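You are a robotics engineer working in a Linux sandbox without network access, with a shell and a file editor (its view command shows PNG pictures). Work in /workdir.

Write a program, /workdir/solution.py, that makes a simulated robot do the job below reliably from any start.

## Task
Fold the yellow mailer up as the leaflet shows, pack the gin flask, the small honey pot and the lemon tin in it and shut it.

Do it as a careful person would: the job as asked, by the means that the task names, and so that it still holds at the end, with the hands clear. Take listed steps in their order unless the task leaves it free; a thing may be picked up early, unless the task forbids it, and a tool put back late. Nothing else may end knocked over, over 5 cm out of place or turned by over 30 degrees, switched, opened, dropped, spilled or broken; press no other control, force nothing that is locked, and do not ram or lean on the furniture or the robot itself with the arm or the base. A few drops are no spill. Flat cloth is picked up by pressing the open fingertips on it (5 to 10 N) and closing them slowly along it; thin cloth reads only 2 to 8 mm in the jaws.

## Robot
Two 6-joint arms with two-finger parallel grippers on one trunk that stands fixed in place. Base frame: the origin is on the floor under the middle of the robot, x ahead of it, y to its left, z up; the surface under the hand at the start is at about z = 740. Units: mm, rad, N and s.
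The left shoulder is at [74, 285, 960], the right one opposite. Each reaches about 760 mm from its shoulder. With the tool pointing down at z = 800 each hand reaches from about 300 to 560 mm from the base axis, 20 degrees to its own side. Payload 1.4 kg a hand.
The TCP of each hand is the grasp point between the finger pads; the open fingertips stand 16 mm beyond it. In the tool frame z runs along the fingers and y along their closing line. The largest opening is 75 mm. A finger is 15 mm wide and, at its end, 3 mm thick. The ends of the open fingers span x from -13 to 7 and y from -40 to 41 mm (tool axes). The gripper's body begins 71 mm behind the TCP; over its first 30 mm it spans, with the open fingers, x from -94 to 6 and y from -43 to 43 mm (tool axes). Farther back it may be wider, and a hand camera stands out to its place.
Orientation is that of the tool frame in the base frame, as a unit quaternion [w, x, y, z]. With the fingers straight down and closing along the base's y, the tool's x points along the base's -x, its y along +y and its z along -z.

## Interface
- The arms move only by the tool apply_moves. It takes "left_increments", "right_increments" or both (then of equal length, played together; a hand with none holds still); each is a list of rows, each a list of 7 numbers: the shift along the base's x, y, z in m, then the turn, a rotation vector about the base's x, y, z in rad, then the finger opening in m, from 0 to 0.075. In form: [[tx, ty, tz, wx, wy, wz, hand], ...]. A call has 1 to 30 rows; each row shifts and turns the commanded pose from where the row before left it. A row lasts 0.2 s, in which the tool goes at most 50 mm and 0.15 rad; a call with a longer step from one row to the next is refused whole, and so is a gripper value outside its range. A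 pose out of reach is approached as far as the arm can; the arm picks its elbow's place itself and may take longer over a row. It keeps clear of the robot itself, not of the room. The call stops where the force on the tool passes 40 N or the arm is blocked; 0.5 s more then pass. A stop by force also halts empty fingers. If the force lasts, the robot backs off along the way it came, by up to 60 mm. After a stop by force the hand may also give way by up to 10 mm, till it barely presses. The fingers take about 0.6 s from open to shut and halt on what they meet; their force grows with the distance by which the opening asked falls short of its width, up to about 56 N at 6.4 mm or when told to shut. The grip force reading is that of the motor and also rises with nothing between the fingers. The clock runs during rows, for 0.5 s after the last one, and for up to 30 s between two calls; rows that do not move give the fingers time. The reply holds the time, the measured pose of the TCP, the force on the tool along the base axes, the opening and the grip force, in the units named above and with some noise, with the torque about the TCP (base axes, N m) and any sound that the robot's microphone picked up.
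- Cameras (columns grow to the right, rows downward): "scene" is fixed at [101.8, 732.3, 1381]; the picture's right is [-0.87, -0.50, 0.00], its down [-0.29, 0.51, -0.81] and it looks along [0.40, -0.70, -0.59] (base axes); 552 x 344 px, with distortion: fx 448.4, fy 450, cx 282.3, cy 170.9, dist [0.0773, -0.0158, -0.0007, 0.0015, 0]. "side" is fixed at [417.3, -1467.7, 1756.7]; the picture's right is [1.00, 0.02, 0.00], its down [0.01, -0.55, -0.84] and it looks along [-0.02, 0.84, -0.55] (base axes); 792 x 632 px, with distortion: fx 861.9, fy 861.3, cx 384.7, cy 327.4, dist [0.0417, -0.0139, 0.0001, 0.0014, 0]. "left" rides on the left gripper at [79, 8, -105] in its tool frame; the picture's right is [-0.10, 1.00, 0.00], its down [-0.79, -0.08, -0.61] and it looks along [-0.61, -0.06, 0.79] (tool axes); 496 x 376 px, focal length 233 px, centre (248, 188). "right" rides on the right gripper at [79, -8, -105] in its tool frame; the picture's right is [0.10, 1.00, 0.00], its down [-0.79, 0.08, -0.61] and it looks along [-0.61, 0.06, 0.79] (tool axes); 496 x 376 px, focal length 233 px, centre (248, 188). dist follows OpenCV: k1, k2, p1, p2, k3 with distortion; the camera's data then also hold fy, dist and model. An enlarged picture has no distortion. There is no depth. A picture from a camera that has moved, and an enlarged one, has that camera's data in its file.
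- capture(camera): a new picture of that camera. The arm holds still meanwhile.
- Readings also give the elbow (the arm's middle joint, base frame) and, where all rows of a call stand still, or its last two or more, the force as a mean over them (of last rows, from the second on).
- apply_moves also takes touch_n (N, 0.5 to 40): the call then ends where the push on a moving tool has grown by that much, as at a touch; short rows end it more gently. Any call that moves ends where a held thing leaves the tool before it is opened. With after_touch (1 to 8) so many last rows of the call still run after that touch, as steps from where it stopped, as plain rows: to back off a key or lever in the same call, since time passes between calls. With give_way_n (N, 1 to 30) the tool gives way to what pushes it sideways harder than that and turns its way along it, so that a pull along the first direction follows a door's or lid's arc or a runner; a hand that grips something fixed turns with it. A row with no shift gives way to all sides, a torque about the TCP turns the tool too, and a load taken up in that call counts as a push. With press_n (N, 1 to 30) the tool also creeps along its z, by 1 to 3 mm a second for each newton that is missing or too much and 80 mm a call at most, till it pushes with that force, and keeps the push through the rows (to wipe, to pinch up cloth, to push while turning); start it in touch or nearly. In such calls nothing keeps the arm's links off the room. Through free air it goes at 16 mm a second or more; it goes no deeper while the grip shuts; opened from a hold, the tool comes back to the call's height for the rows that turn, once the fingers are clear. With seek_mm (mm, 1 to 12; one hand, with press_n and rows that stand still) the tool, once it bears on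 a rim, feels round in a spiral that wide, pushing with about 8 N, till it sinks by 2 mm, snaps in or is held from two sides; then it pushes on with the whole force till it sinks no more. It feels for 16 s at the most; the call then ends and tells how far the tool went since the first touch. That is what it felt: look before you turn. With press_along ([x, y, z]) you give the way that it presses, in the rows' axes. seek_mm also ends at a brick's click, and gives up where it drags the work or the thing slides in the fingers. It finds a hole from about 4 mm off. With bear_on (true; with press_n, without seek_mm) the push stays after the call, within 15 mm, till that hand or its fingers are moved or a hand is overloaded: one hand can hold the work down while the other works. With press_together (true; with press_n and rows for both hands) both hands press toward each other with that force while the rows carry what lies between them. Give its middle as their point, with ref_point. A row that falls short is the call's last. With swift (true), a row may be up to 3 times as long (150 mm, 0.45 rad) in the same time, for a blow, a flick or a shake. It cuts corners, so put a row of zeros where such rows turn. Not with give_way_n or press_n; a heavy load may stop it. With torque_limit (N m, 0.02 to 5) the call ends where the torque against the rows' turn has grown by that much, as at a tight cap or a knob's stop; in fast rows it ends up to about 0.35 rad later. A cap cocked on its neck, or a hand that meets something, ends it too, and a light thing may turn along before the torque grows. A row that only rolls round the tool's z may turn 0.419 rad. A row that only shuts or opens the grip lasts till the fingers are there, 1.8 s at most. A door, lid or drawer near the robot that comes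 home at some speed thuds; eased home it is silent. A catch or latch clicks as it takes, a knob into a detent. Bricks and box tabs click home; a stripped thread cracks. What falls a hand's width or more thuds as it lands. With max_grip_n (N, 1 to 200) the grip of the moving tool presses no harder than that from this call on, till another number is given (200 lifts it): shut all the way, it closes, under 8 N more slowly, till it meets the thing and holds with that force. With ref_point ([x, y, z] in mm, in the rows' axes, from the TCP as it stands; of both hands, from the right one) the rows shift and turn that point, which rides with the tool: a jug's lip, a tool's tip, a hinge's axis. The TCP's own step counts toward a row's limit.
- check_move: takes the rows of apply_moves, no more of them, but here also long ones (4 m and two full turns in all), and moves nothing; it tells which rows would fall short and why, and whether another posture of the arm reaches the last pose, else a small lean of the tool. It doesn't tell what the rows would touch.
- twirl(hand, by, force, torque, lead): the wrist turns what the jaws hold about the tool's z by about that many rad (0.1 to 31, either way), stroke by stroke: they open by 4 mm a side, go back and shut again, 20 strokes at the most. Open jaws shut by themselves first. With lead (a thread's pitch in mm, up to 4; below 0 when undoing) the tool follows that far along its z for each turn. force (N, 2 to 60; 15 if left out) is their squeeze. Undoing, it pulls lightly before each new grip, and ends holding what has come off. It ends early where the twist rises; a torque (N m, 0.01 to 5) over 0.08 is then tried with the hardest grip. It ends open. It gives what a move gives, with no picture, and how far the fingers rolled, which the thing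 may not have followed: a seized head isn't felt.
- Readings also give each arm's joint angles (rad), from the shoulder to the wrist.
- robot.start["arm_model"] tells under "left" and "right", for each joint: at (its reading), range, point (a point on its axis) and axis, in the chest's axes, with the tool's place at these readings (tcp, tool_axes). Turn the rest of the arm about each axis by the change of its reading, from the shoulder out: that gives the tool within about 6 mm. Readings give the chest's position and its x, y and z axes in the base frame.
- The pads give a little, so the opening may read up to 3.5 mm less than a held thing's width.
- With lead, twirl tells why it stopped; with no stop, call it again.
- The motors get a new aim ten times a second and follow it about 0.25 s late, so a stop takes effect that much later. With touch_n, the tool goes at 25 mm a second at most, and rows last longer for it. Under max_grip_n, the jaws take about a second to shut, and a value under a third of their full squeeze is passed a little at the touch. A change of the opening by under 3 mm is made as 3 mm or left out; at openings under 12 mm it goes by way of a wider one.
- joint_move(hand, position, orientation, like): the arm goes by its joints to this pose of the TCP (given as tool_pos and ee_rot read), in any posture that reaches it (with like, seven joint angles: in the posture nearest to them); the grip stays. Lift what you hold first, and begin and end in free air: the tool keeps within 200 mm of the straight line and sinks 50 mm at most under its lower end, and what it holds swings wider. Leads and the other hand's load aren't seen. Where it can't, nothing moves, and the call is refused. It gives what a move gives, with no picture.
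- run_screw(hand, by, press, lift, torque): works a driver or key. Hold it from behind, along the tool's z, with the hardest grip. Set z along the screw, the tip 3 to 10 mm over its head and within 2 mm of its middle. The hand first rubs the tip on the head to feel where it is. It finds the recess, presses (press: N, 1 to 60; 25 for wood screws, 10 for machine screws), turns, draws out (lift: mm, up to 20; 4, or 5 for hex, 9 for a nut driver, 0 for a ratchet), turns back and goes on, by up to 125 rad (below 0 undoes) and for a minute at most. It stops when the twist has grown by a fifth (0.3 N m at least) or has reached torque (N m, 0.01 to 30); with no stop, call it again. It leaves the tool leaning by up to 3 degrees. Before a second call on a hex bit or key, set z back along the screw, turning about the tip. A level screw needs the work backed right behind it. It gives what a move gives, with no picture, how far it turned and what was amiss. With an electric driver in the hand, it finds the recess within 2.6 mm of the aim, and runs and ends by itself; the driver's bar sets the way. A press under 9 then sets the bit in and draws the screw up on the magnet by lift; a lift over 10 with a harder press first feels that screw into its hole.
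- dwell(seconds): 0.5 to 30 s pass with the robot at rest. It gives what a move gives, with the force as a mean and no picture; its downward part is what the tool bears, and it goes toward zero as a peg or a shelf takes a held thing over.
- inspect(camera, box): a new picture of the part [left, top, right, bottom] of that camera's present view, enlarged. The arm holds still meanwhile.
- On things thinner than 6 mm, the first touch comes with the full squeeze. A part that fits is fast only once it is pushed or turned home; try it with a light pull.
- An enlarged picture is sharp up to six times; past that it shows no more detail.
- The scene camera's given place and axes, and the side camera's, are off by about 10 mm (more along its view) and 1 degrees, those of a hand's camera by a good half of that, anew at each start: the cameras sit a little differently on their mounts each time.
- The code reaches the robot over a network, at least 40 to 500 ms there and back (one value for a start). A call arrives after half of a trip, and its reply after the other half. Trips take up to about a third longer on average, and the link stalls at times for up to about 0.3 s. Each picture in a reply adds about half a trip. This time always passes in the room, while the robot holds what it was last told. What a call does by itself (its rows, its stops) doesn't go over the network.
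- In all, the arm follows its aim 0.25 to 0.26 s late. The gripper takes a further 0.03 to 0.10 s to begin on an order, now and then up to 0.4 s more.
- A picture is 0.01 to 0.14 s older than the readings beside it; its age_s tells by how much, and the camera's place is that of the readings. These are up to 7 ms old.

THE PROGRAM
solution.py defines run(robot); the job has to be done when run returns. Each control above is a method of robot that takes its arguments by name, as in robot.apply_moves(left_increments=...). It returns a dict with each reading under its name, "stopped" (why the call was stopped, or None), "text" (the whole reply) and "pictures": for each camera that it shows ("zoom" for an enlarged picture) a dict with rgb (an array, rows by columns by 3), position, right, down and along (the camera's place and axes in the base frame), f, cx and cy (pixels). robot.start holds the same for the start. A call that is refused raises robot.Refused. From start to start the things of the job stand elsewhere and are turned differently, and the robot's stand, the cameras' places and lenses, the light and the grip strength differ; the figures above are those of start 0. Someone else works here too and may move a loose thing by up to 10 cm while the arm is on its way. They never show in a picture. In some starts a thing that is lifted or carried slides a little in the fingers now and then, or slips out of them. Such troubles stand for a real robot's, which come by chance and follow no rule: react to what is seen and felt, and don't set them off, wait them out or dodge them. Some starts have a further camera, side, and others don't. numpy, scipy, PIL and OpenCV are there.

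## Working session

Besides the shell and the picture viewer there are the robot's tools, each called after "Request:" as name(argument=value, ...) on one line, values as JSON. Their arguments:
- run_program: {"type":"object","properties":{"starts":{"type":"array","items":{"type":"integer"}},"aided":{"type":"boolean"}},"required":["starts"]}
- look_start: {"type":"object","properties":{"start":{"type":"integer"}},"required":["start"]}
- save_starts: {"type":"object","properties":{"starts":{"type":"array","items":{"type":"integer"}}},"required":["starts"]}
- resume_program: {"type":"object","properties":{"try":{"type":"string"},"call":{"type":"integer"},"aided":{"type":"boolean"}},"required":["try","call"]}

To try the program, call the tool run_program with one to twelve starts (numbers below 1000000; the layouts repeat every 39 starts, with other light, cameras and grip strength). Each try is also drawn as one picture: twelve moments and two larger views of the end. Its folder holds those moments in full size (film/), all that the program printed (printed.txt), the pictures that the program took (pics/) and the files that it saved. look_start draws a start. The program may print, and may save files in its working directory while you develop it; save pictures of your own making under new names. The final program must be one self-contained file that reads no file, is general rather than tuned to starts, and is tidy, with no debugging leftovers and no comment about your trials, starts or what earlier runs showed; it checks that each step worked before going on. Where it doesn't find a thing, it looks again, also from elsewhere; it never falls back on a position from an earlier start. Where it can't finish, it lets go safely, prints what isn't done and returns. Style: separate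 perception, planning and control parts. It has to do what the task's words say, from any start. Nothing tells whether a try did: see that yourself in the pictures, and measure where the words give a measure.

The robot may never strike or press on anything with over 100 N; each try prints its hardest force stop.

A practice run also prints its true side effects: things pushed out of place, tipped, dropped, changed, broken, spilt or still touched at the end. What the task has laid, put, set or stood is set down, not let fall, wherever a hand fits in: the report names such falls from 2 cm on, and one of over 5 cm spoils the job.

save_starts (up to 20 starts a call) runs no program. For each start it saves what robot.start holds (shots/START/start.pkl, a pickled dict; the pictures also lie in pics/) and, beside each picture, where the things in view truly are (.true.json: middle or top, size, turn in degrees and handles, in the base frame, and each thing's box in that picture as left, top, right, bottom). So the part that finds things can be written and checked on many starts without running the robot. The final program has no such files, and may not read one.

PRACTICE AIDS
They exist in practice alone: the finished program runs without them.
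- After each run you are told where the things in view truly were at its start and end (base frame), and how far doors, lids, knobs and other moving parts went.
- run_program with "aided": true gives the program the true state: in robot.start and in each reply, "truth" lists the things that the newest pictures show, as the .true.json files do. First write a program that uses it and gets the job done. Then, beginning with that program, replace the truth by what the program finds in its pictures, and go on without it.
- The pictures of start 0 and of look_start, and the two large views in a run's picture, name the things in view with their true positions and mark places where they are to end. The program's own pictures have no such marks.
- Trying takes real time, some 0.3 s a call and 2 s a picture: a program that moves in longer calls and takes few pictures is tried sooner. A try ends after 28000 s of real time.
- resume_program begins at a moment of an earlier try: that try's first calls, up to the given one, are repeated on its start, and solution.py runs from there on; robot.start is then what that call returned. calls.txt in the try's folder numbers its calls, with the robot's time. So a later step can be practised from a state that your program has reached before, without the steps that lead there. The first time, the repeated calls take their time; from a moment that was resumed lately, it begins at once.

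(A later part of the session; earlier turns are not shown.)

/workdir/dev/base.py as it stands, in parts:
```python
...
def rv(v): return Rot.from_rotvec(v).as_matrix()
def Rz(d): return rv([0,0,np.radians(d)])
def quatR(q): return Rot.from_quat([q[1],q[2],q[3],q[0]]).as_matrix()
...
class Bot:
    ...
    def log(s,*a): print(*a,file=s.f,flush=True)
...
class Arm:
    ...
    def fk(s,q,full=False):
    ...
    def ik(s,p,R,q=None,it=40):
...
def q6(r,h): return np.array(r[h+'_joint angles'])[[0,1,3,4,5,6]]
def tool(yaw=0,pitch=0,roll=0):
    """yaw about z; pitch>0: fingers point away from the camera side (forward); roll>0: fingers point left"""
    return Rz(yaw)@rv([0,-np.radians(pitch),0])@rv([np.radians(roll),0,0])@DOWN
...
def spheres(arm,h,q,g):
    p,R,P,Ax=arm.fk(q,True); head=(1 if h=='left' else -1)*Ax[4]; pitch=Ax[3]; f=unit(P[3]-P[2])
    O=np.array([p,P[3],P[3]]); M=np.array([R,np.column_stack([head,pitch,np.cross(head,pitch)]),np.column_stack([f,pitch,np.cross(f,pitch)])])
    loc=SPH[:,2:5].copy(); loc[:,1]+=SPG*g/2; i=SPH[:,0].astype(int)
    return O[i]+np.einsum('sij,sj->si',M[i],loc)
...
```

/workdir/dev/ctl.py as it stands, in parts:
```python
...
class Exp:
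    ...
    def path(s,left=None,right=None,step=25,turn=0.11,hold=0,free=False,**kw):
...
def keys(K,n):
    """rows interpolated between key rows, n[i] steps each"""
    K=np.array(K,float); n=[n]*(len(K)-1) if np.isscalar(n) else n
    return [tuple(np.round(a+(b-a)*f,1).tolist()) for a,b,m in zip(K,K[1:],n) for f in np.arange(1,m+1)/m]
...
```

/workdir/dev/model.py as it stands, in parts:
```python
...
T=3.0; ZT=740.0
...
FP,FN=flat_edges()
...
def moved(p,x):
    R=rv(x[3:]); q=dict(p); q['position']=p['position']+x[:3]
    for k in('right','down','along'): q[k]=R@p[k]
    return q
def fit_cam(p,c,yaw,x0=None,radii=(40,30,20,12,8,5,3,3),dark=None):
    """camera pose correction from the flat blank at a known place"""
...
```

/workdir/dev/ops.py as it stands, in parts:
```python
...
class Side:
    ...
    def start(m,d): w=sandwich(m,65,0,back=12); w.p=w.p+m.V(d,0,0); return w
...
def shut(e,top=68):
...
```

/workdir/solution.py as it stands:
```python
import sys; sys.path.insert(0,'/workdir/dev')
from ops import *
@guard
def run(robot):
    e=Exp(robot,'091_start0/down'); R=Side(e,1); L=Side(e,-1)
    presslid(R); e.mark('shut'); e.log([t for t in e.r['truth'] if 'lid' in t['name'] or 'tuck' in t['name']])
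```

View /workdir/v/b0.png

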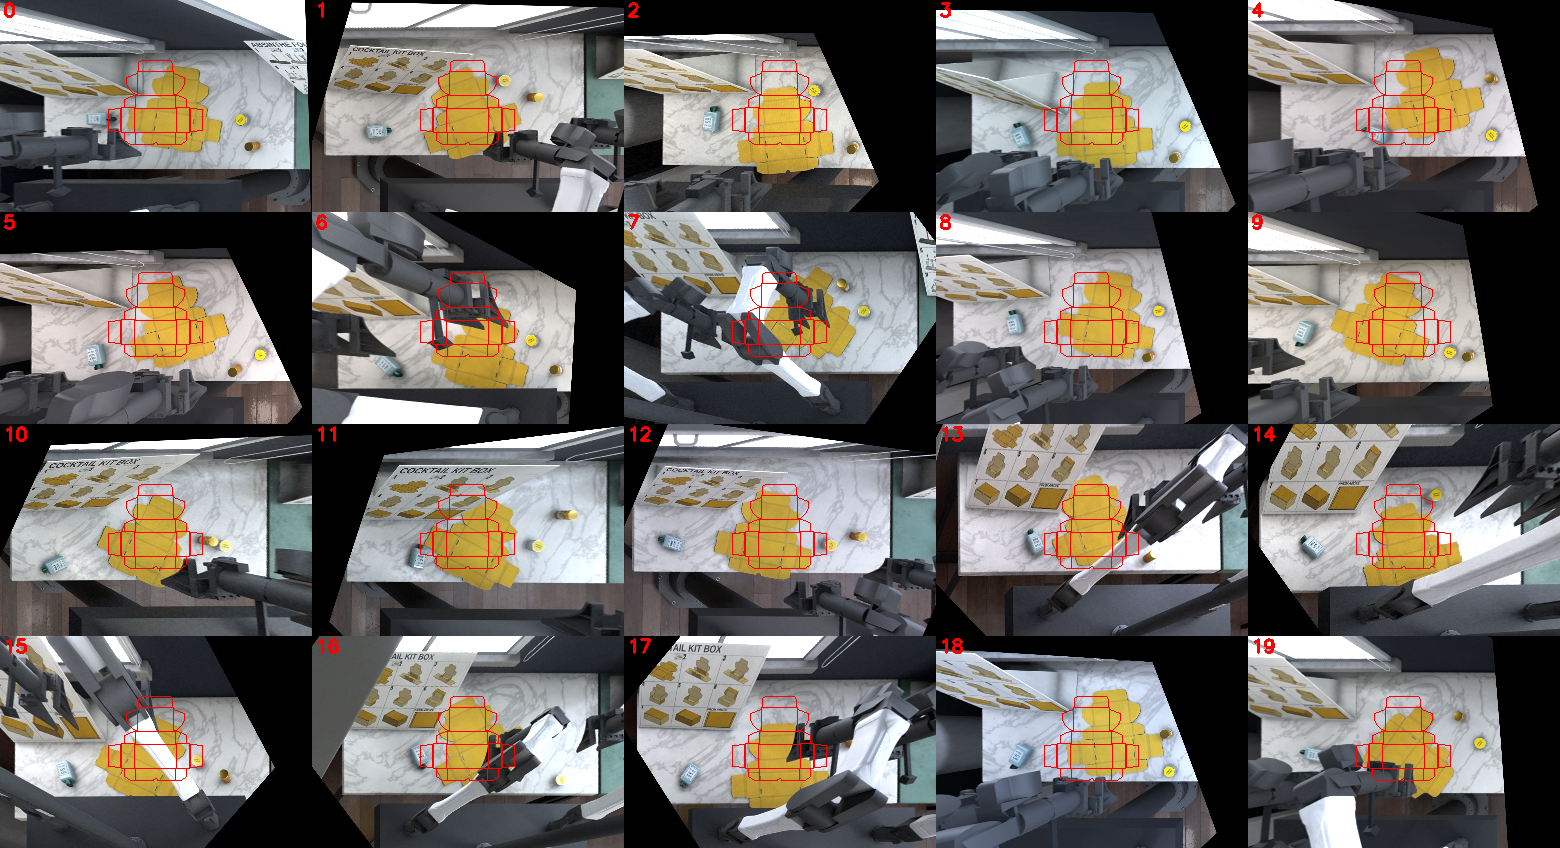

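View /workdir/v/b1.png

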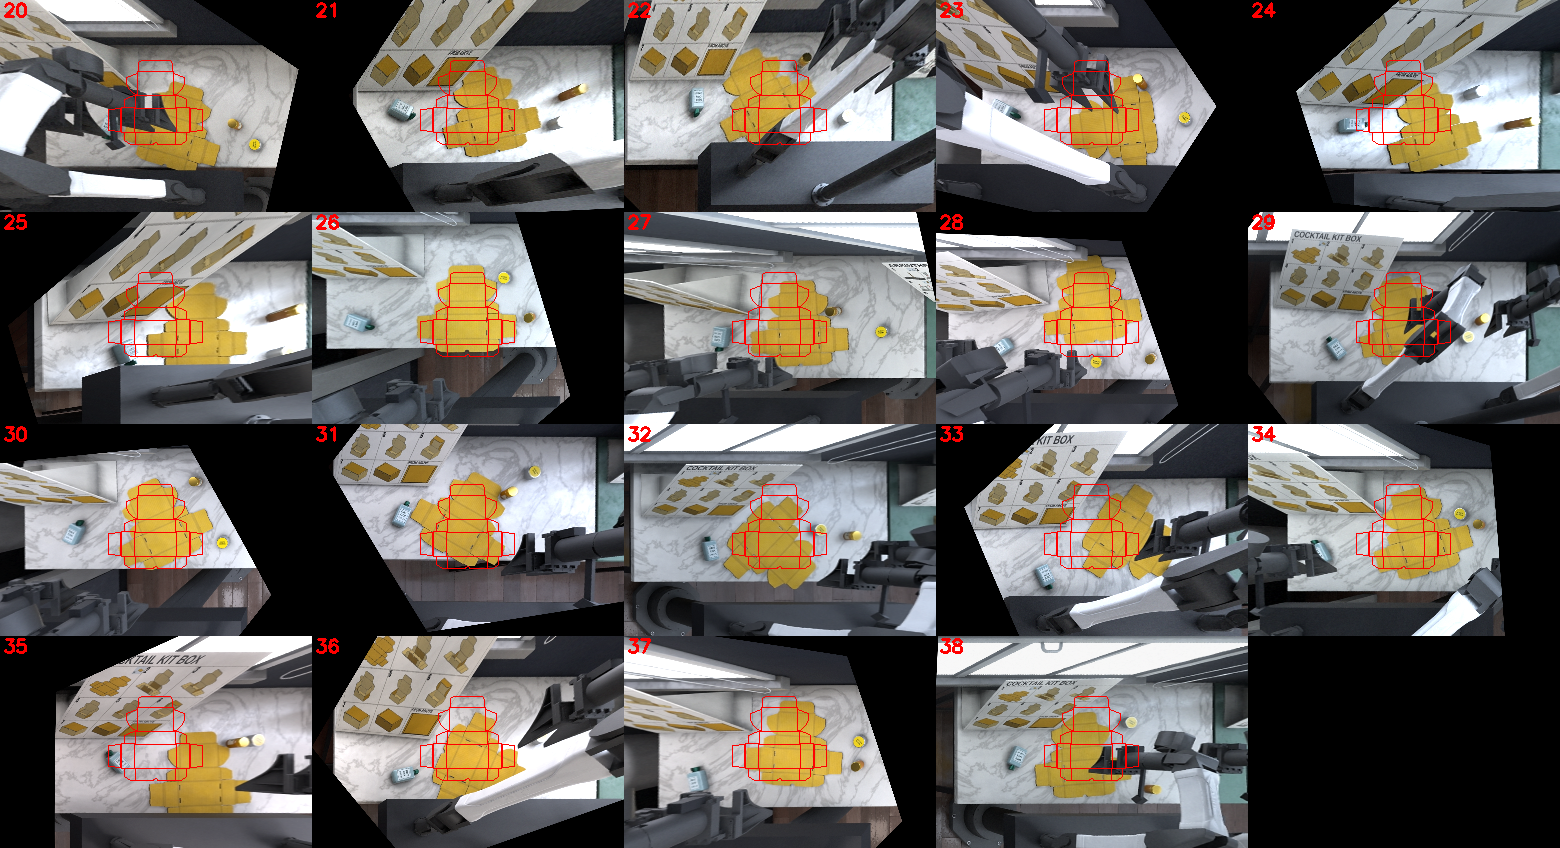

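```bash
cd /workdir && cat > /tmp/a.py <<'EOF'
import sys; sys.path.insert(0,'/workdir/dev')
from model import *
r=pickle.load(open('runs/092_start0/shut.pkl','rb'))[5]
for t in r['truth']:
    if 'mailer' not in t['name']: print(t)
import glob
for k in (0,31):
  for f in glob.glob(f'/workdir/shots/{k}/pics/*.true.json'):
    for t in json.load(open(f))['things']:
        if 'mailer' not in t['name']: print(f[-25:],t)
D=pickle.load(open('runs/007_start0/data.pkl','rb')); print(type(D),len(D)); 
d=D[0]; print([type(x) for x in d] if not isinstance(d,dict) else d.keys())
st=pickle.load(open('shots/0/start.pkl','rb')); print(st.keys())
for k in range(0,39,4):
    s=pickle.load(open(f'shots/{k}/start.pkl','rb')); print(k,s['chest position'],s['left_tool_pos'],s['right_tool_pos'],s['pictures']['left']['f'],s['pictures']['right']['f'],s['pictures']['left']['rgb'].shape,'dist' in s['pictures']['left'],s['pictures']['scene']['rgb'].shape)
EOF
python /tmp/a.py; cat runs/007_start0/solution.py; ls runs/00[1-8]*/pics | head -30
```

```text
{'name': 'gin flask', 'centre': [383.0, 22.0, 754.0], 'size': [54.0, 108.0, 23.0], 'yaw': 179.0, 'tilt': 0, 'foot_top_z': [743.0, 766.0]}
{'name': 'small honey pot', 'centre': [377.0, -53.0, 759.0], 'size': [41.0, 41.0, 33.0], 'yaw': -166.0, 'tilt': 0, 'foot_top_z': [743.0, 776.0]}
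{'name': 'lemon tin', 'centre': [384.0, 16.0, 775.0], 'size': [52.0, 52.0, 19.0], 'yaw': 179.0, 'tilt': 0, 'foot_top_z': [766.0, 785.0]}
{'name': 'box leaflet', 'centre': [625.0, 324.0, 873.0], 'size': [420.0, 193.0, 265.0], 'yaw': -89.0, 'tilt': 0, 'foot_top_z': [740.0, 1005.0]}
0/pics/000_side.true.json {'name': 'gin flask', 'centre': [425.0, 259.0, 751.0], 'size': [54.0, 108.0, 23.0], 'yaw': 180.0, 'tilt': 0, 'foot_top_z': [740.0, 763.0], 'box': [391, 276, 414, 307]}
0/pics/000_side.true.json {'name': 'small honey pot', 'centre': [303.0, -439.0, 756.0], 'size': [41.0, 41.0, 33.0], 'yaw': 156.0, 'tilt': 0, 'foot_top_z': [740.0, 773.0], 'box': [313, 485, 339, 516]}
0/pics/000_side.true.json {'name': 'lemon tin', 'centre': [421.0, -387.0, 749.0], 'size': [52.0, 52.0, 19.0], 'yaw': 136.0, 'tilt': 0, 'foot_top_z': [740.0, 759.0], 'box': [382, 469, 414, 497]}
/pics/000_scene.true.json {'name': 'gin flask', 'centre': [425.0, 259.0, 751.0], 'size': [54.0, 108.0, 23.0], 'yaw': 180.0, 'tilt': 0, 'foot_top_z': [740.0, 763.0], 'box': [230, 248, 279, 301]}
/pics/000_scene.true.json {'name': 'small honey pot', 'centre': [303.0, -439.0, 756.0], 'size': [41.0, 41.0, 33.0], 'yaw': 156.0, 'tilt': 0, 'foot_top_z': [740.0, 773.0], 'box': [423, 107, 441, 124]}
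/pics/000_scene.true.json {'name': 'lemon tin', 'centre': [421.0, -387.0, 749.0], 'size': [52.0, 52.0, 19.0], 'yaw': 136.0, 'tilt': 0, 'foot_top_z': [740.0, 759.0]}
/pics/000_right.true.json {'name': 'gin flask', 'centre': [425.0, 259.0, 751.0], 'size': [54.0, 108.0, 23.0], 'yaw': 180.0, 'tilt': 0, 'foot_top_z': [740.0, 763.0], 'box': [467, 143, 496, 171]}
/pics/000_right.true.json {'name': 'small honey pot', 'centre': [303.0, -439.0, 756.0], 'size': [41.0, 41.0, 33.0], 'yaw': 156.0, 'tilt': 0, 'foot_top_z': [740.0, 773.0], 'box': [74, 52, 117, 90]}
/pics/000_right.true.json {'name': 'lemon tin', 'centre': [421.0, -387.0, 749.0], 'size': [52.0, 52.0, 19.0], 'yaw': 136.0, 'tilt': 0, 'foot_top_z': [740.0, 759.0], 'box': [137, 131, 171, 163]}
0/pics/000_left.true.json {'name': 'gin flask', 'centre': [425.0, 259.0, 751.0], 'size': [54.0, 108.0, 23.0], 'yaw': 180.0, 'tilt': 0, 'foot_top_z': [740.0, 763.0], 'box': [369, 160, 452, 194]}
0/pics/000_left.true.json {'name': 'small honey pot', 'centre': [303.0, -439.0, 756.0], 'size': [41.0, 41.0, 33.0], 'yaw': 156.0, 'tilt': 0, 'foot_top_z': [740.0, 773.0]}
0/pics/000_left.true.json {'name': 'lemon tin', 'centre': [421.0, -387.0, 749.0], 'size': [52.0, 52.0, 19.0], 'yaw': 136.0, 'tilt': 0, 'foot_top_z': [740.0, 759.0], 'box': [12, 173, 51, 201]}
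1/pics/000_side.true.json {'name': 'gin flask', 'centre': [542.0, 301.0, 751.0], 'size': [54.0, 108.0, 23.0], 'yaw': -113.0, 'tilt': 0, 'foot_top_z': [740.0, 763.0], 'box': [300, 460, 372, 537]}
1/pics/000_side.true.json {'name': 'small honey pot', 'centre': [632.0, -155.0, 756.0], 'size': [41.0, 41.0, 33.0], 'yaw': -72.0, 'tilt': 0, 'foot_top_z': [740.0, 773.0], 'box': [428, 261, 452, 290]}
1/pics/000_side.true.json {'name': 'lemon tin', 'centre': [725.0, -265.0, 749.0], 'size': [52.0, 52.0, 19.0], 'yaw': 34.0, 'tilt': 0, 'foot_top_z': [740.0, 759.0], 'box': [409, 219, 438, 243]}
1/pics/000_side.true.json {'name': 'absinthe glass', 'centre': [465.0, -775.0, 786.0], 'size': [58.0, 57.0, 92.0], 'yaw': -90.0, 'tilt': 0, 'foot_top_z': [740.0, 832.0]}
1/pics/000_side.true.json {'name': 'absinthe glass', 'centre': [445.0, -860.0, 786.0], 'size': [58.0, 57.0, 92.0], 'yaw': -90.0, 'tilt': 0, 'foot_top_z': [740.0, 832.0]}
/pics/000_scene.true.json {'name': 'gin flask', 'centre': [542.0, 301.0, 751.0], 'size': [54.0, 108.0, 23.0], 'yaw': -113.0, 'tilt': 0, 'foot_top_z': [740.0, 763.0], 'box': [216, 118, 243, 135]}
/pics/000_scene.true.json {'name': 'small honey pot', 'centre': [632.0, -155.0, 756.0], 'size': [41.0, 41.0, 33.0], 'yaw': -72.0, 'tilt': 0, 'foot_top_z': [740.0, 773.0], 'box': [332, 169, 346, 184]}
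/pics/000_scene.true.json {'name': 'lemon tin', 'centre': [725.0, -265.0, 749.0], 'size': [52.0, 52.0, 19.0], 'yaw': 34.0, 'tilt': 0, 'foot_top_z': [740.0, 759.0], 'box': [374, 172, 390, 188]}
/pics/000_scene.true.json {'name': 'absinthe glass', 'centre': [465.0, -775.0, 786.0], 'size': [58.0, 57.0, 92.0], 'yaw': -90.0, 'tilt': 0, 'foot_top_z': [740.0, 832.0]}
/pics/000_scene.true.json {'name': 'absinthe glass', 'centre': [445.0, -860.0, 786.0], 'size': [58.0, 57.0, 92.0], 'yaw': -90.0, 'tilt': 0, 'foot_top_z': [740.0, 832.0]}
/pics/000_right.true.json {'name': 'gin flask', 'centre': [542.0, 301.0, 751.0], 'size': [54.0, 108.0, 23.0], 'yaw': -113.0, 'tilt': 0, 'foot_top_z': [740.0, 763.0]}
/pics/000_right.true.json {'name': 'small honey pot', 'centre': [632.0, -155.0, 756.0], 'size': [41.0, 41.0, 33.0], 'yaw': -72.0, 'tilt': 0, 'foot_top_z': [740.0, 773.0], 'box': [395, 240, 418, 263]}
/pics/000_right.true.json {'name': 'lemon tin', 'centre': [725.0, -265.0, 749.0], 'size': [52.0, 52.0, 19.0], 'yaw': 34.0, 'tilt': 0, 'foot_top_z': [740.0, 759.0]}
/pics/000_right.true.json {'name': 'absinthe glass', 'centre': [465.0, -775.0, 786.0], 'size': [58.0, 57.0, 92.0], 'yaw': -90.0, 'tilt': 0, 'foot_top_z': [740.0, 832.0], 'box': [19, 145, 100, 211]}
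/pics/000_right.true.json {'name': 'absinthe glass', 'centre': [445.0, -860.0, 786.0], 'size': [58.0, 57.0, 92.0], 'yaw': -90.0, 'tilt': 0, 'foot_top_z': [740.0, 832.0], 'box': [0, 129, 41, 183]}
1/pics/000_left.true.json {'name': 'gin flask', 'centre': [542.0, 301.0, 751.0], 'size': [54.0, 108.0, 23.0], 'yaw': -113.0, 'tilt': 0, 'foot_top_z': [740.0, 763.0], 'box': [348, 190, 373, 206]}
1/pics/000_left.true.json {'name': 'small honey pot', 'centre': [632.0, -155.0, 756.0], 'size': [41.0, 41.0, 33.0], 'yaw': -72.0, 'tilt': 0, 'foot_top_z': [740.0, 773.0]}
1/pics/000_left.true.json {'name': 'lemon tin', 'centre': [725.0, -265.0, 749.0], 'size': [52.0, 52.0, 19.0], 'yaw': 34.0, 'tilt': 0, 'foot_top_z': [740.0, 759.0]}
1/pics/000_left.true.json {'name': 'absinthe glass', 'centre': [465.0, -775.0, 786.0], 'size': [58.0, 57.0, 92.0], 'yaw': -90.0, 'tilt': 0, 'foot_top_z': [740.0, 832.0]}
1/pics/000_left.true.json {'name': 'absinthe glass', 'centre': [445.0, -860.0, 786.0], 'size': [58.0, 57.0, 92.0], 'yaw': -90.0, 'tilt': 0, 'foot_top_z': [740.0, 832.0]}
<class 'tuple'> 2
dict_keys(['stopped', 'text', 'clock', 'left_tool_pos', 'left_ee_rot', 'left_contact_force', 'left_wrist_torque', 'left_width', 'left_gripper_force', 'left_joint angles', 'left_elbow', 'right_tool_pos', 'right_ee_rot', 'right_contact_force', 'right_wrist_torque', 'right_width', 'right_gripper_force', 'right_joint angles', 'right_elbow', 'chest position', 'chest axes', 'truth', 'pictures', 'arm_model'])
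dict_keys(['stopped', 'text', 'clock', 'left_tool_pos', 'left_ee_rot', 'left_contact_force', 'left_wrist_torque', 'left_width', 'left_gripper_force', 'left_joint angles', 'left_elbow', 'right_tool_pos', 'right_ee_rot', 'right_contact_force', 'right_wrist_torque', 'right_width', 'right_gripper_force', 'right_joint angles', 'right_elbow', 'chest position', 'chest axes', 'pictures', 'arm_model'])
0 [0.1, 0.1, 959.9] [272.5, 27.5, 953.7] [303.9, -250.6, 1005.5] 233.0 233.0 (376, 496, 3) False (344, 552, 3)
4 [-0.2, 0.0, 960.1] [270.6, -20.1, 954.2] [288.3, -268.4, 1008.7] 233.0 233.0 (376, 496, 3) False (344, 552, 3)
8 [0.1, 0.1, 960.0] [323.0, 91.9, 953.0] [279.2, -182.7, 1014.2] 233.0 233.0 (376, 496, 3) False (344, 552, 3)
12 [0.0, 0.0, 960.0] [289.9, 170.0, 1000.9] [354.8, -171.3, 951.9] 233.0 233.0 (376, 496, 3) False (344, 552, 3)
16 [0.1, 0.2, 960.0] [273.4, 22.0, 953.6] [347.5, -349.3, 952.6] 233.0 233.0 (376, 496, 3) False (344, 552, 3)
20 [0.1, 0.2, 960.0] [270.6, -23.9, 954.0] [291.0, -265.3, 951.0] 233.0 233.0 (376, 496, 3) False (344, 552, 3)
24 [-0.1, 0.2, 960.0] [272.1, -30.0, 975.4] [286.3, -363.8, 1005.3] 233.0 233.0 (376, 496, 3) False (344, 552, 3)
28 [-0.1, 0.2, 960.0] [343.1, 196.4, 952.4] [319.5, -95.3, 953.0] 233.0 233.0 (376, 496, 3) False (344, 552, 3)
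32 [0.0, 0.2, 960.1] [254.9, 96.1, 1012.4] [314.5, -109.3, 953.4] 233.0 233.0 (376, 496, 3) False (344, 552, 3)
36 [-0.2, -0.1, 959.9] [258.0, 85.7, 1006.8] [317.2, -233.1, 1021.7] 233.0 233.0 (376, 496, 3) False (344, 552, 3)
import sys; sys.path.insert(0,'/workdir/dev')
from base import *
def run(robot):
    b=Bot(robot)
    park={'left':[[250,330,1050],DOWN,0],'right':[[200,-420,1050],DOWN,0]}
    b.go(**park)
    b.zoom('side',[470,-70,741],200)
    for P in [[330,-170,741],[380,-240,741],[480,-190,741],[600,-170,741],[330,-50,741]]: b.zoom('side',P,60)
    rng=np.random.default_rng(0); data=[]
    for h,sg in [('right',-1),('left',1)]:
        arm=Arm(robot.start['arm_model'][h]); k=0
        while k<16:
            P=np.array([rng.uniform(320,480),-60+sg*rng.uniform(-60,120),rng.uniform(800,900)])
            R=tool(-sg*rng.uniform(-20,100),rng.uniform(-35,35),rng.uniform(-30,30))
            q,e=arm.ik(P,R,q6(b.r,h))
            if e>1e-3 or (np.minimum(q-arm.lim[:,0],arm.lim[:,1]-q)<0.15).any(): continue
            k+=1
            b.go(**{h:[P,R,0]}); b.go(**{h:[]},n=2)
            p=b.cap(h); data.append((h,P,R,b.r))
        b.go(**{h:park[h]})
    pickle.dump((robot.start,data),open('data.pkl','wb'))
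runs/003_start0/pics:
000_left.json
000_left.png
000_right.json
000_right.png
000_scene.json
000_scene.png
000_side.json
000_side.png
001_zoom.json
001_zoom.png
002_zoom.json
002_zoom.png
003_zoom.json
003_zoom.png
004_zoom.json
004_zoom.png
005_zoom.json
005_zoom.png
006_zoom.json
006_zoom.png
007_zoom.json
007_zoom.png
008_zoom.json
008_zoom.png
009_zoom.json
009_zoom.png
010_zoom.json
010_zoom.png
011_zoom.json
```

View /workdir/shots/8/pics/000_scene.png

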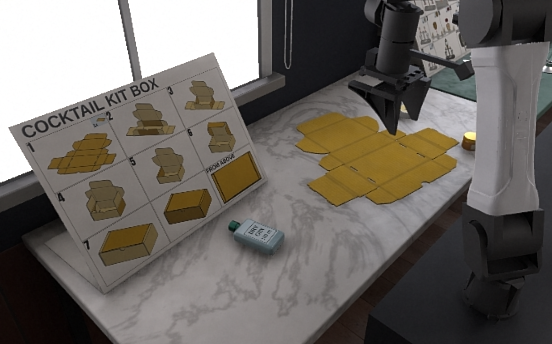

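```bash
cd /workdir && cat > /tmp/cal.py <<'EOF'
import sys; sys.path.insert(0,'/workdir/dev')
from model import *
from scipy.optimize import least_squares
st,data=pickle.load(open('runs/007_start0/data.pkl','rb'))
c=np.array([398.3,-62.6,741.5]); yaw=-98.3
DQ={'right':np.radians([-1.3,-0.8,1.5,-1,-2.8,0.4]),'left':np.radians([-0.1,-1,2.1,-3,-1.3,-0.1])}
if not os.path.exists('/tmp/fits.pkl'):
    out=[]
    for h,P,R,r in data:
        A=Arm(st['arm_model'][h]); p=r['pictures'][h]; tp=np.array(r[h+'_tool_pos']); tR=quatR(r[h+'_ee_rot']); q=A.ik(tp,tR,q6(r,h))[0]
        p1,R1=A.fk(q+DQ[h]); dR=R1@tR.T; x0=np.r_[p1+dR@(p['position']-tp)-p['position'],Rot.from_matrix(dR).as_rotvec()]
        x,n,med,(idx,res)=fit_cam(p,c,yaw,x0,radii=(20,12,8,5,3,3)); m=moved(p,x); idx=idx[np.abs(res)<1]
        Pw=FP[idx]@Rz(yaw).T+c; Nw=FN[idx]@Rz(yaw).T
        out.append(dict(h=h,q=q,tp=tp,tR=tR,p={k:v for k,v in p.items() if k!='rgb'},m={k:v for k,v in m.items() if k!='rgb'},n=n,med=med,idx=idx)); print(h,n,round(med,2),x[:3],np.degrees(x[3:]))
    pickle.dump(out,open('/tmp/fits.pkl','wb'))
F=pickle.load(open('/tmp/fits.pkl','rb'))
for h in('right','left'):
    A=Arm(st['arm_model'][h]); V=[f for f in F if f['h']==h]; prev=q6(st,h)
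    for f in V:
        f['dir']=np.sign(f['q']-prev); prev=f['q']
        p,R,O,X=A.fk(f['q'],True); g=np.array([0,0,-1.])
        tq=lambda P,n:np.r_[np.cross(X,P-O)[:n]@g,np.zeros(6-n)]/1000
        f['G']=tq(p+R@[-30,0,-100],6)*7+tq(O[3],3)*15+tq(O[2],2)*10
    V=[f for f in V if f['n']>70]
    def err(x,f,use):
        dq=x[:6]+use[0]*x[12:18]*f['G']+use[1]*x[18:24]*f['dir']+use[2]*x[24:30]*np.tanh(f['G']/0.2)
        p,R=A.fk(f['q']+dq); C=np.column_stack([f['p'][k] for k in('right','down','along')]); M=np.column_stack([f['m'][k] for k in('right','down','along')])
        cp=f['tR'].T@(f['p']['position']-f['tp'])+x[6:9]; cR=rv(x[9:12])@f['tR'].T@C
        Rt=M@cR.T; tip=f['m']['position']+Rt@([0,0,16]-cp)
        return np.r_[p+16*R[:,2]-tip,200*Rot.from_matrix(R@Rt.T).as_rotvec()]
    for use in([0,0,0],[1,0,0],[0,1,0],[0,0,1],[1,1,0],[1,0,1],[1,1,1]):
        sg=np.r_[[.04]*6,[4]*3,[.01]*3,[.003]*3,[.03]*3,[.005]*12]
        s=least_squares(lambda x:np.r_[np.concatenate([err(x,f,use) for f in V]),0.7*x/sg],np.zeros(30),x_scale=sg); x=s.x
        E=np.array([err(x,f,use) for f in V]); print(h,len(V),use,'rms',np.sqrt((E**2).mean(0)).round(2).tolist(),'dq',np.degrees(x[:6]),'cam',x[6:9],np.degrees(x[9:12]),*[x[12+6*i:18+6*i]*1e3 for i in range(3) if use[i]])
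EOF
python /tmp/cal.py
```

```text
Traceback (most recent call last):
  File "/tmp/cal.py", line 18, in <module>
    A=Arm(st['arm_model'][h]); V=[f for f in F if f['h']==h]; prev=q6(st,h)
                                                  ~^^^^^
TypeError: tuple indices must be integers or slices, not str
```

```bash
cd /workdir && ls -la /tmp/fits.pkl; rm /tmp/fits.pkl; python /tmp/cal.py
```

```text
-rw-r--r-- 1 agent agent 18056886 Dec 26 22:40 /tmp/fits.pkl
right 114 0.15 [ -2.8 -11.    6.3] [ 2.8  1.3 -0.1]
right 163 0.14 [-2.1 -8.3 -1. ] [2.4 1.3 0.3]
right 129 0.18 [-2.8 -8.7  2. ] [ 2.8  1.2 -0.8]
right 142 0.18 [-2.1 -5.9  5.4] [ 2.6  1.4 -1.1]
right 153 0.15 [ -1.5 -10.8  -1.6] [ 2.1  1.3 -2.2]
right 129 0.18 [-1.1 -8.8  0.7] [ 2.4  1.6 -1.7]
right 161 0.2 [-3.3 -2.6  1.5] [ 2.9  0.9 -1.9]
right 173 0.16 [-3.1 -1.2  1.7] [ 3.1  1.3 -2.1]
right 151 0.2 [-1.2 -8.8 -4.1] [ 2.4  1.5 -2.7]
right 181 0.18 [-3.1 -6.9  6.8] [ 3.   0.8 -0.6]
right 198 0.16 [-2.6 -6.   3.1] [ 2.6  0.5 -1.5]
right 220 0.21 [-4.3 -5.6 -2.6] [ 2.6  1.2 -1.8]
right 167 0.19 [-0.2  1.1  3.4] [ 3.   0.3 -3.3]
right 109 0.12 [ 0.1 -4.7  4.9] [ 2.9  1.1 -1.5]
right 138 0.17 [-3.9 -7.5  3. ] [ 2.9  1.1 -0.5]
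right 140 0.19 [-2.5 -8.6 -0.2] [ 2.9  1.4 -0.2]
left 163 0.22 [-2.9 -0.3 -0.6] [-2.8 -0.7  1.8]
left 178 0.15 [-1.1  2.2  5.4] [-2.3 -0.9  0.7]
left 131 0.15 [-1.7  2.7  3. ] [-2.3 -0.8  0.6]
left 139 0.18 [-1.9 -1.2 -0.6] [-2.6 -0.   1.9]
left 228 0.19 [-3.4 -1.7  2.6] [-2.7 -0.4  1. ]
left 167 0.29 [-0.1  5.   3.8] [-2.  -0.7  0.6]
left 181 0.29 [0.3 6.3 2.1] [-2.6 -0.7  0.7]
left 94 0.24 [-1.1  8.   2.9] [-2.4 -0.5  0.8]
left 154 0.19 [-2.   0.7  2.9] [-2.9 -0.5  1. ]
left 145 0.19 [ 1.5 -0.7  2.7] [-2.5 -0.4  1.4]
left 142 0.16 [1.3 6.3 4.5] [-2.4 -0.2  0.5]
left 130 0.15 [-18.1   2.7   1.4] [-2.7 -0.6 -0.2]
left 137 0.19 [-21.   8.   4.] [-2.6 -0.3 -0.4]
left 217 0.16 [-13.4  10.2   4. ] [-2.2 -0.6 -1. ]
left 151 0.15 [-17.7   6.4   3.1] [-3.2 -1.   0.8]
left 131 0.19 [-19.9  14.2   6.3] [-2.8 -0.1 -1. ]
right 16 [0, 0, 0] rms [1.33, 1.7, 1.16, 0.78, 1.02, 1.11] dq [-1.3 -0.7  1.4 -1.1 -2.8  0.7] cam [ 2.6 -0.8 -4.1] [-0.2 -0.   0.1]
right 16 [1, 0, 0] rms [1.03, 1.53, 0.87, 0.67, 0.99, 0.95] dq [-1.3 -2.   0.9 -1.  -2.8  0.7] cam [ 2.4 -0.9 -2.1] [-0.2  0.   0.1] [-0.   1.4  2.4 10.7 14.5 67.3]
right 16 [0, 1, 0] rms [1.33, 1.36, 0.99, 0.8, 1.16, 0.96] dq [-1.3 -0.5  1.5 -1.3 -2.8  0.7] cam [ 2.5 -0.9 -5.3] [-0.2 -0.1  0.1] [-2.4  0.3 -1.   0.7 -1.2 -0.1]
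right 16 [0, 0, 1] rms [1.26, 1.66, 1.23, 0.77, 0.95, 0.96] dq [-1.3 -0.7  1.3 -1.  -2.8  0.7] cam [ 2.7 -0.8 -3.5] [-0.2 -0.1  0.1] [-0.  -0.2  0.4  1.5  1.6 12.4]
right 16 [1, 1, 0] rms [1.06, 1.3, 0.89, 0.7, 1.06, 0.86] dq [-1.3 -1.7  1.  -1.1 -2.8  0.7] cam [ 2.4 -1.  -3.3] [-0.2 -0.   0.1] [ 0.   1.3  2.  11.5 16.  57.8] [-1.8 -0.5 -0.4  1.2 -0.5  0. ]
right 16 [1, 0, 1] rms [1.02, 1.51, 0.88, 0.69, 0.99, 0.92] dq [-1.3 -2.   0.9 -1.  -2.8  0.7] cam [ 2.4 -0.9 -2.1] [-0.2  0.   0.1] [ 0.   1.4  2.4 10.3  4.  49.9] [ 0.  -0.5  0.2  0.1  2.8  6.8]
right 16 [1, 1, 1] rms [1.05, 1.29, 0.88, 0.72, 1.06, 0.84] dq [-1.3 -1.7  1.  -1.1 -2.7  0.7] cam [ 2.4 -1.  -3.3] [-0.2 -0.   0.1] [ 0.   1.3  1.8  7.7  5.3 43. ] [-1.7 -0.4 -0.4  1.3 -0.3  0.1] [-0.  -0.5  0.3  1.6  2.9  5.9]
left 16 [0, 0, 0] rms [6.86, 3.52, 2.44, 1.17, 1.34, 2.64] dq [ 0.3 -0.7  2.5 -3.9 -1.5  0.7] cam [  3.4   7.2 -11.9] [-0.4  0.1 -0.6]
left 16 [1, 0, 0] rms [6.48, 3.2, 2.18, 1.51, 1.07, 2.4] dq [ 0.5 -3.4  6.7 -3.5 -1.3  0.8] cam [  3.4   8.1 -11.4] [-0.3  0.2 -0.7] [  0.    3.6 -13.3 -25.   11.9  77.8]
left 16 [0, 1, 0] rms [6.12, 3.56, 2.38, 1.32, 1.3, 2.42] dq [ 0.4 -0.4  2.5 -4.2 -1.6  0.7] cam [  3.1   7.4 -14.4] [-0.5  0.1 -0.6] [-5.8 -1.1 -2.2  0.6 -1.  -2.6]
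left 16 [0, 0, 1] rms [6.64, 3.31, 2.45, 1.7, 1.23, 2.46] dq [ 0.4 -0.5  2.5 -3.7 -1.4  0.8] cam [  3.2   7.6 -13.6] [-0.3  0.2 -0.6] [ -0.   -0.1   0.7 -11.8  -0.5  12. ]
left 16 [1, 1, 0] rms [5.46, 3.45, 2.22, 1.57, 1.04, 2.2] dq [ 0.5 -3.6  6.6 -3.8 -1.2  0.9] cam [  3.2   8.6 -14.1] [-0.3  0.3 -0.6] [ -0.    4.4 -13.4 -30.2  26.3  38.2] [-5.8 -3.1 -1.   1.2  0.1 -2.7]
left 16 [1, 0, 1] rms [6.48, 3.18, 2.19, 1.54, 1.06, 2.39] dq [ 0.5 -3.3  6.5 -3.5 -1.3  0.8] cam [  3.5   8.1 -11.4] [-0.3  0.2 -0.7] [ -0.    3.6 -13.2 -21.3  28.2  56.4] [-0.  -0.9  1.8 -1.4 -4.4  7.8]
left 16 [1, 1, 1] rms [5.46, 3.44, 2.24, 1.58, 1.04, 2.2] dq [ 0.5 -3.5  6.5 -3.8 -1.2  0.9] cam [  3.2   8.6 -14.1] [-0.3  0.3 -0.6] [ -0.    4.4 -13.3 -26.9  20.4  27.7] [-5.8 -3.  -0.9  1.3  0.1 -2.7] [-0.  -1.   1.8 -1.2  1.5  3.9]
```

```bash
cd /workdir && cat > solution.py <<'EOF'
import sys; sys.path.insert(0,'/workdir/dev')
from base import *
def run(robot):
    st=robot.start; H=('left','right'); A={h:Arm(st['arm_model'][h]) for h in H}; rng=np.random.default_rng(1); log=[]; t0=time.time()
    cmd={}; qc={}
    for h,s in(('left',1),('right',-1)):
        p=np.array([330,s*300,950.]); R=tool(0,20,0); x=Rot.from_matrix(R).as_quat()
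        r=robot.joint_move(hand=h,position=p.tolist(),orientation=[x[3],*x[:3]]); cmd[h]=(p,R); qc[h]=A[h].ik(p,R,q6(r,h))[0]
        log.append(('jm',h,dict(cmd),dict(qc),{k:v for k,v in r.items() if k not in('pictures','truth')}))
    for it in range(150):
        size=[0.5,0.15,0.04,0.02,0.1][it%5]; new={}
        for h,s in(('left',1),('right',-1)):
            while True:
                q=qc[h]+rng.uniform(-1,1,6)*size; a=A[h]
                if (np.minimum(q-a.lim[:,0],a.lim[:,1]-q)<0.15).any(): continue
                ok=True
                for f in(.3,.6,1):
                    qq=qc[h]+f*(q-qc[h]); S=spheres(a,h,qq,75); p,R=a.fk(qq)
                    ok&=S[:,2].min()>890 and (s*S[:,1]).min()>60 and S[:,0].min()>170 and S[:,0].max()<490 and abs(p[1])<430 and R[2,2]<-0.3 and p[2]<1000 and qq[4]>0.4
                if ok or (size==.5 and rng.random()<1e-4): break
            new[h]=q
        n=int(np.ceil(max(np.abs(new[h]-qc[h]).max() for h in H)/[0.05,0.025][it//5%2])); rows={h:[] for h in H}
        for h in H:
            for f in np.arange(1,n+1)/n:
                p,R=A[h].fk(qc[h]+f*(new[h]-qc[h])); rows[h].append([*((p-cmd[h][0])/1000),*Rot.from_matrix(R@cmd[h][1].T).as_rotvec(),0.075]); cmd[h]=(p,R)
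        qc=new; r=robot.apply_moves(**{h+'_increments':rows[h] for h in H})
        log.append(('mv',n,dict(cmd),dict(qc),{k:v for k,v in r.items() if k not in('pictures','truth')}))
        if r['stopped']: print(r['text']); break
        if it%10==0:
            r=robot.apply_moves(**{h+'_increments':[[0]*6+[0.075]]*5 for h in H}); log.append(('st',5,dict(cmd),dict(qc),{k:v for k,v in r.items() if k not in('pictures','truth')}))
    pickle.dump((st['arm_model'],log),open('id.pkl','wb')); print(t0,time.time()-t0)
EOF
cat > /tmp/t.py <<'EOF'
import sys; sys.path.insert(0,'/workdir/dev')
from base import *
st=pickle.load(open('/workdir/shots/0/start.pkl','rb'))
for h,s in(('left',1),('right',-1)):
    a=Arm(st['arm_model'][h]); q=a.ik(np.array([330,s*300,950.]),tool(0,20,0),q6(st,h))[0]; S=spheres(a,h,q,75); print(q,S.min(0),S.max(0))
EOF
python /tmp/t.py
```

```text
[-0.  -0.2  2.1  0.9  1.6 -0. ] [135.  252.5 940.6] [ 391.1  347.5 1249.6]
[-0.  -0.2  2.1  0.9  1.6 -0. ] [ 135.1 -347.5  940.6] [ 391.1 -252.5 1249.5]
```

```bash
cd /workdir && sed -i 's/S\[:,0\].min()>170/S[:,0].min()>120/' solution.py
```

```text
(no output)
```

Request:
run_program(starts=[26,31], aided=true)

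```text
start 26: the program crashed; ended at 134 s after 85 calls; force stops 0; side effects: none; picture: runs/093_start26/film.png
truly, at the start (base frame, mm): yellow mailer middle [440.0, -12.0, 741.0], turned -90.0 degrees; gin flask middle [458.0, 438.0, 751.0], turned 159.0 degrees; yellow mailer inside top [444.0, -12.0, 743.0], turned -90.0 degrees; small honey pot middle [481.0, -294.0, 756.0], turned 135.0 degrees; lemon tin middle [652.0, -184.0, 749.0], turned -98.0 degrees; yellow mailer right front ear middle [359.0, -126.0, 741.0], turned to -0.0 degrees (shut 90.0, open 0.0); yellow mailer left front ear middle [357.0, 101.0, 741.0], turned to -0.0 degrees (shut 90.0, open 0.0); yellow mailer right outer wall middle [441.0, -135.0, 741.0], turned to -0.0 degrees (shut 90.0, open 0.0); yellow mailer right wall top middle [441.0, -167.0, 741.0], turned to 0.0 degrees (shut 90.0, open 0.0); yellow mailer front wall middle [357.0, -13.0, 741.0], turned to -0.0 degrees (shut 90.0, open 0.0); yellow mailer right inner wall middle [441.0, -199.0, 741.0], turned to 0.0 degrees (shut 90.0, open 0.0); yellow mailer left outer wall middle [439.0, 110.0, 741.0], turned to -0.0 degrees (shut 90.0, open 0.0); yellow mailer left wall top middle [439.0, 143.0, 741.0], turned to 0.0 degrees (shut 90.0, open 0.0); yellow mailer left inner wall middle [439.0, 175.0, 741.0], turned to 0.0 degrees (shut 90.0, open 0.0); yellow mailer right back ear middle [522.0, -125.0, 741.0], turned to 0.0 degrees (shut 90.0, open 0.0); yellow mailer back wall middle [523.0, -12.0, 741.0], turned to -0.0 degrees (shut 90.0, open 0.0)
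truly, at the end (base frame, mm): yellow mailer middle [440.0, -12.0, 741.0], turned -90.0 degrees; gin flask middle [458.0, 438.0, 751.0], turned 159.0 degrees; yellow mailer inside top [444.0, -12.0, 743.0], turned -90.0 degrees; small honey pot middle [481.0, -294.0, 756.0], turned 135.0 degrees; lemon tin middle [652.0, -184.0, 749.0], turned -98.0 degrees; yellow mailer right inner wall middle [441.0, -199.0, 741.0], turned to 0.0 degrees (shut 90.0, open 0.0); yellow mailer right wall top middle [441.0, -167.0, 741.0], turned to 0.0 degrees (shut 90.0, open 0.0); yellow mailer right front ear middle [359.0, -126.0, 741.0], turned to -0.0 degrees (shut 90.0, open 0.0); yellow mailer right outer wall middle [441.0, -135.0, 741.0], turned to -0.0 degrees (shut 90.0, open 0.0); yellow mailer left front ear middle [357.0, 101.0, 741.0], turned to -0.0 degrees (shut 90.0, open 0.0); yellow mailer left inner wall middle [439.0, 175.0, 741.0], turned to 0.0 degrees (shut 90.0, open 0.0); yellow mailer left wall top middle [439.0, 143.0, 741.0], turned to 0.0 degrees (shut 90.0, open 0.0); yellow mailer right back ear middle [522.0, -125.0, 741.0], turned to 0.0 degrees (shut 90.0, open 0.0); yellow mailer left outer wall middle [439.0, 110.0, 741.0], turned to -0.0 degrees (shut 90.0, open 0.0); yellow mailer front wall middle [357.0, -13.0, 741.0], turned to -0.0 degrees (shut 90.0, open 0.0); yellow mailer right lid wing middle [606.0, -114.0, 741.0], turned to 0.0 degrees (shut 90.0, open 0.0)
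truly, parts that move: yellow mailer right front ear turns from 90 (shut) to 0 (open) degrees: -0 at the start, -0 to -0 on the way, -0 at the end; yellow mailer left front ear turns from 90 (shut) to 0 (open) degrees: -0 at the start, -0 to -0 on the way, -0 at the end; yellow mailer right outer wall turns from 90 (shut) to 0 (open) degrees: -0 at the start, -0 to -0 on the way, -0 at the end; yellow mailer right wall top turns from 90 (shut) to 0 (open) degrees: 0 at the start, 0 to 0 on the way, 0 at the end; yellow mailer front wall turns from 90 (shut) to 0 (open) degrees: -0 at the start, -0 to -0 on the way, -0 at the end; yellow mailer right inner wall turns from 90 (shut) to 0 (open) degrees: 0 at the start, 0 to 0 on the way, 0 at the end; yellow mailer left outer wall turns from 90 (shut) to 0 (open) degrees: -0 at the start, -0 to -0 on the way, -0 at the end; yellow mailer left wall top turns from 90 (shut) to 0 (open) degrees: 0 at the start, 0 to 0 on the way, 0 at the end
Traceback (most recent call last):
  File "solution.py", line 26, in run
    qc=new; r=robot.apply_moves(**{h+'_increments':rows[h] for h in H})
              ~~~~~~~~~~~~~~~~~^^^^^^^^^^^^^^^^^^^^^^^^^^^^^^^^^^^^^^^^
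Refused: row 1 steps farther than a row can; nothing moved

start 31: the program ran to its end; ended at 306 s after 167 calls; force stops 0; side effects: none; picture: runs/093_start31/film.png
truly, at the start (base frame, mm): yellow mailer middle [468.0, 51.0, 741.0], turned -119.0 degrees; gin flask middle [542.0, 301.0, 751.0], turned -113.0 degrees; yellow mailer inside top [472.0, 49.0, 743.0], turned -119.0 degrees; small honey pot middle [632.0, -155.0, 756.0], turned -72.0 degrees; lemon tin middle [725.0, -265.0, 749.0], turned 34.0 degrees; yellow mailer front wall middle [396.0, 92.0, 741.0], turned to 0.0 degrees (shut 90.0, open 0.0); yellow mailer right front ear middle [341.0, -8.0, 741.0], turned to -0.0 degrees (shut 90.0, open 0.0); absinthe glass middle [465.0, -775.0, 786.0], turned -90.0 degrees; yellow mailer left front ear middle [453.0, 190.0, 741.0], turned to -0.0 degrees (shut 90.0, open 0.0); yellow mailer right outer wall middle [408.0, -56.0, 741.0], turned to -0.0 degrees (shut 90.0, open 0.0); yellow mailer right wall top middle [392.0, -84.0, 741.0], turned to 0.0 degrees (shut 90.0, open 0.0); yellow mailer right inner wall middle [377.0, -112.0, 741.0], turned to 0.0 degrees (shut 90.0, open 0.0); yellow mailer left outer wall middle [528.0, 158.0, 741.0], turned to -0.0 degrees (shut 90.0, open 0.0); absinthe glass middle [445.0, -860.0, 786.0], turned -90.0 degrees; yellow mailer left wall top middle [544.0, 186.0, 741.0], turned to 0.0 degrees (shut 90.0, open 0.0); yellow mailer right back ear middle [484.0, -88.0, 741.0], turned to 0.0 degrees (shut 90.0, open 0.0)
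truly, at the end (base frame, mm): yellow mailer middle [468.0, 51.0, 741.0], turned -119.0 degrees; gin flask middle [542.0, 301.0, 751.0], turned -113.0 degrees; yellow mailer inside top [472.0, 49.0, 743.0], turned -119.0 degrees; small honey pot middle [632.0, -155.0, 756.0], turned -72.0 degrees; lemon tin middle [725.0, -265.0, 749.0], turned 34.0 degrees; yellow mailer right inner wall middle [377.0, -112.0, 741.0], turned to 0.0 degrees (shut 90.0, open 0.0); yellow mailer right wall top middle [392.0, -84.0, 741.0], turned to 0.0 degrees (shut 90.0, open 0.0); yellow mailer right front ear middle [341.0, -8.0, 741.0], turned to -0.0 degrees (shut 90.0, open 0.0); yellow mailer right outer wall middle [408.0, -56.0, 741.0], turned to -0.0 degrees (shut 90.0, open 0.0); yellow mailer right back ear middle [484.0, -88.0, 741.0], turned to 0.0 degrees (shut 90.0, open 0.0); yellow mailer front wall middle [396.0, 92.0, 741.0], turned to 0.0 degrees (shut 90.0, open 0.0); yellow mailer left front ear middle [453.0, 190.0, 741.0], turned to -0.0 degrees (shut 90.0, open 0.0); yellow mailer right lid wing middle [562.0, -120.0, 741.0], turned to 0.0 degrees (shut 90.0, open 0.0); yellow mailer back wall middle [541.0, 11.0, 741.0], turned to -0.0 degrees (shut 90.0, open 0.0); yellow mailer left inner wall middle [560.0, 214.0, 741.0], turned to 0.0 degrees (shut 90.0, open 0.0); yellow mailer left wall top middle [544.0, 186.0, 741.0], turned to 0.0 degrees (shut 90.0, open 0.0)
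truly, parts that move: yellow mailer front wall turns from 90 (shut) to 0 (open) degrees: 0 at the start, 0 to 0 on the way, 0 at the end; yellow mailer right front ear turns from 90 (shut) to 0 (open) degrees: -0 at the start, -0 to -0 on the way, -0 at the end; yellow mailer left front ear turns from 90 (shut) to 0 (open) degrees: -0 at the start, -0 to -0 on the way, -0 at the end; yellow mailer right outer wall turns from 90 (shut) to 0 (open) degrees: -0 at the start, -0 to -0 on the way, -0 at the end; yellow mailer right wall top turns from 90 (shut) to 0 (open) degrees: 0 at the start, 0 to 0 on the way, 0 at the end; yellow mailer right inner wall turns from 90 (shut) to 0 (open) degrees: 0 at the start, 0 to 0 on the way, 0 at the end; yellow mailer left outer wall turns from 90 (shut) to 0 (open) degrees: -0 at the start, -0 to -0 on the way, -0 at the end; yellow mailer left wall top turns from 90 (shut) to 0 (open) degrees: 0 at the start, 0 to 0 on the way, 0 at the end
1798339555.869423 131.18031191825867
```

```bash
cd /workdir && ls runs | tail -3 && cat > /tmp/id.py <<'EOF'
import sys,glob; sys.path.insert(0,'/workdir/dev')
from base import *
import matplotlib; matplotlib.use('Agg'); import matplotlib.pyplot as plt
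fig,ax=plt.subplots(4,6,figsize=(18,11)); row=0
for fn in sorted(glob.glob('runs/09[34]*/id.pkl')):
    am,log=pickle.load(open(fn,'rb'))
    for h in('left','right'):
        A=Arm(am[h]); L=log[1:]
        Q=np.array([A.ik(np.array(l[4][h+'_tool_pos']),quatR(l[4][h+'_ee_rot']),l[3][h],60)[0] for l in L]); C=np.array([l[3][h] for l in L]); E=(C-Q)*1e3
        D=np.diff(Q,axis=0,prepend=Q[:1])*1e3; G=[]
        for q in Q:
            p,R,O,X=A.fk(q,True); g=np.array([0,0,-1.]); tq=lambda P,n:np.r_[np.cross(X,P-O)[:n]@g,np.zeros(6-n)]/1000
            G.append(tq(p+R@[-30,0,-100],6)*7+tq(O[3],3)*15+tq(O[2],2)*10)
        G=np.array(G); st=np.array([l[0]=='st' for l in L]); print(fn,h,'creep',np.abs(D[st]).mean(0))
        for j in range(6):
            x=G[:,j] if j else Q[:,0]
            for m,c in((D[:,j]>30,'r'),(D[:,j]<-30,'b'),((D[:,j]>4)&(D[:,j]<30),'orange'),((D[:,j]<-4)&(D[:,j]>-30),'c'),(np.abs(D[:,j])<4,'gray')): ax[row,j].plot(x[m],E[m,j],'.',color=c)
            ax[row,j].grid()
        row+=1
plt.tight_layout(); plt.savefig('v/b.png',dpi=80)
print(L[3][4]['text'])
EOF
python /tmp/id.py
```

```text
092_start0
093_start26
093_start31Traceback (most recent call last):
  File "/tmp/id.py", line 3, in <module>
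    import matplotlib; matplotlib.use('Agg'); import matplotlib.pyplot as plt
    ^^^^^^^^^^^^^^^^^
ModuleNotFoundError: No module named 'matplotlib'
```

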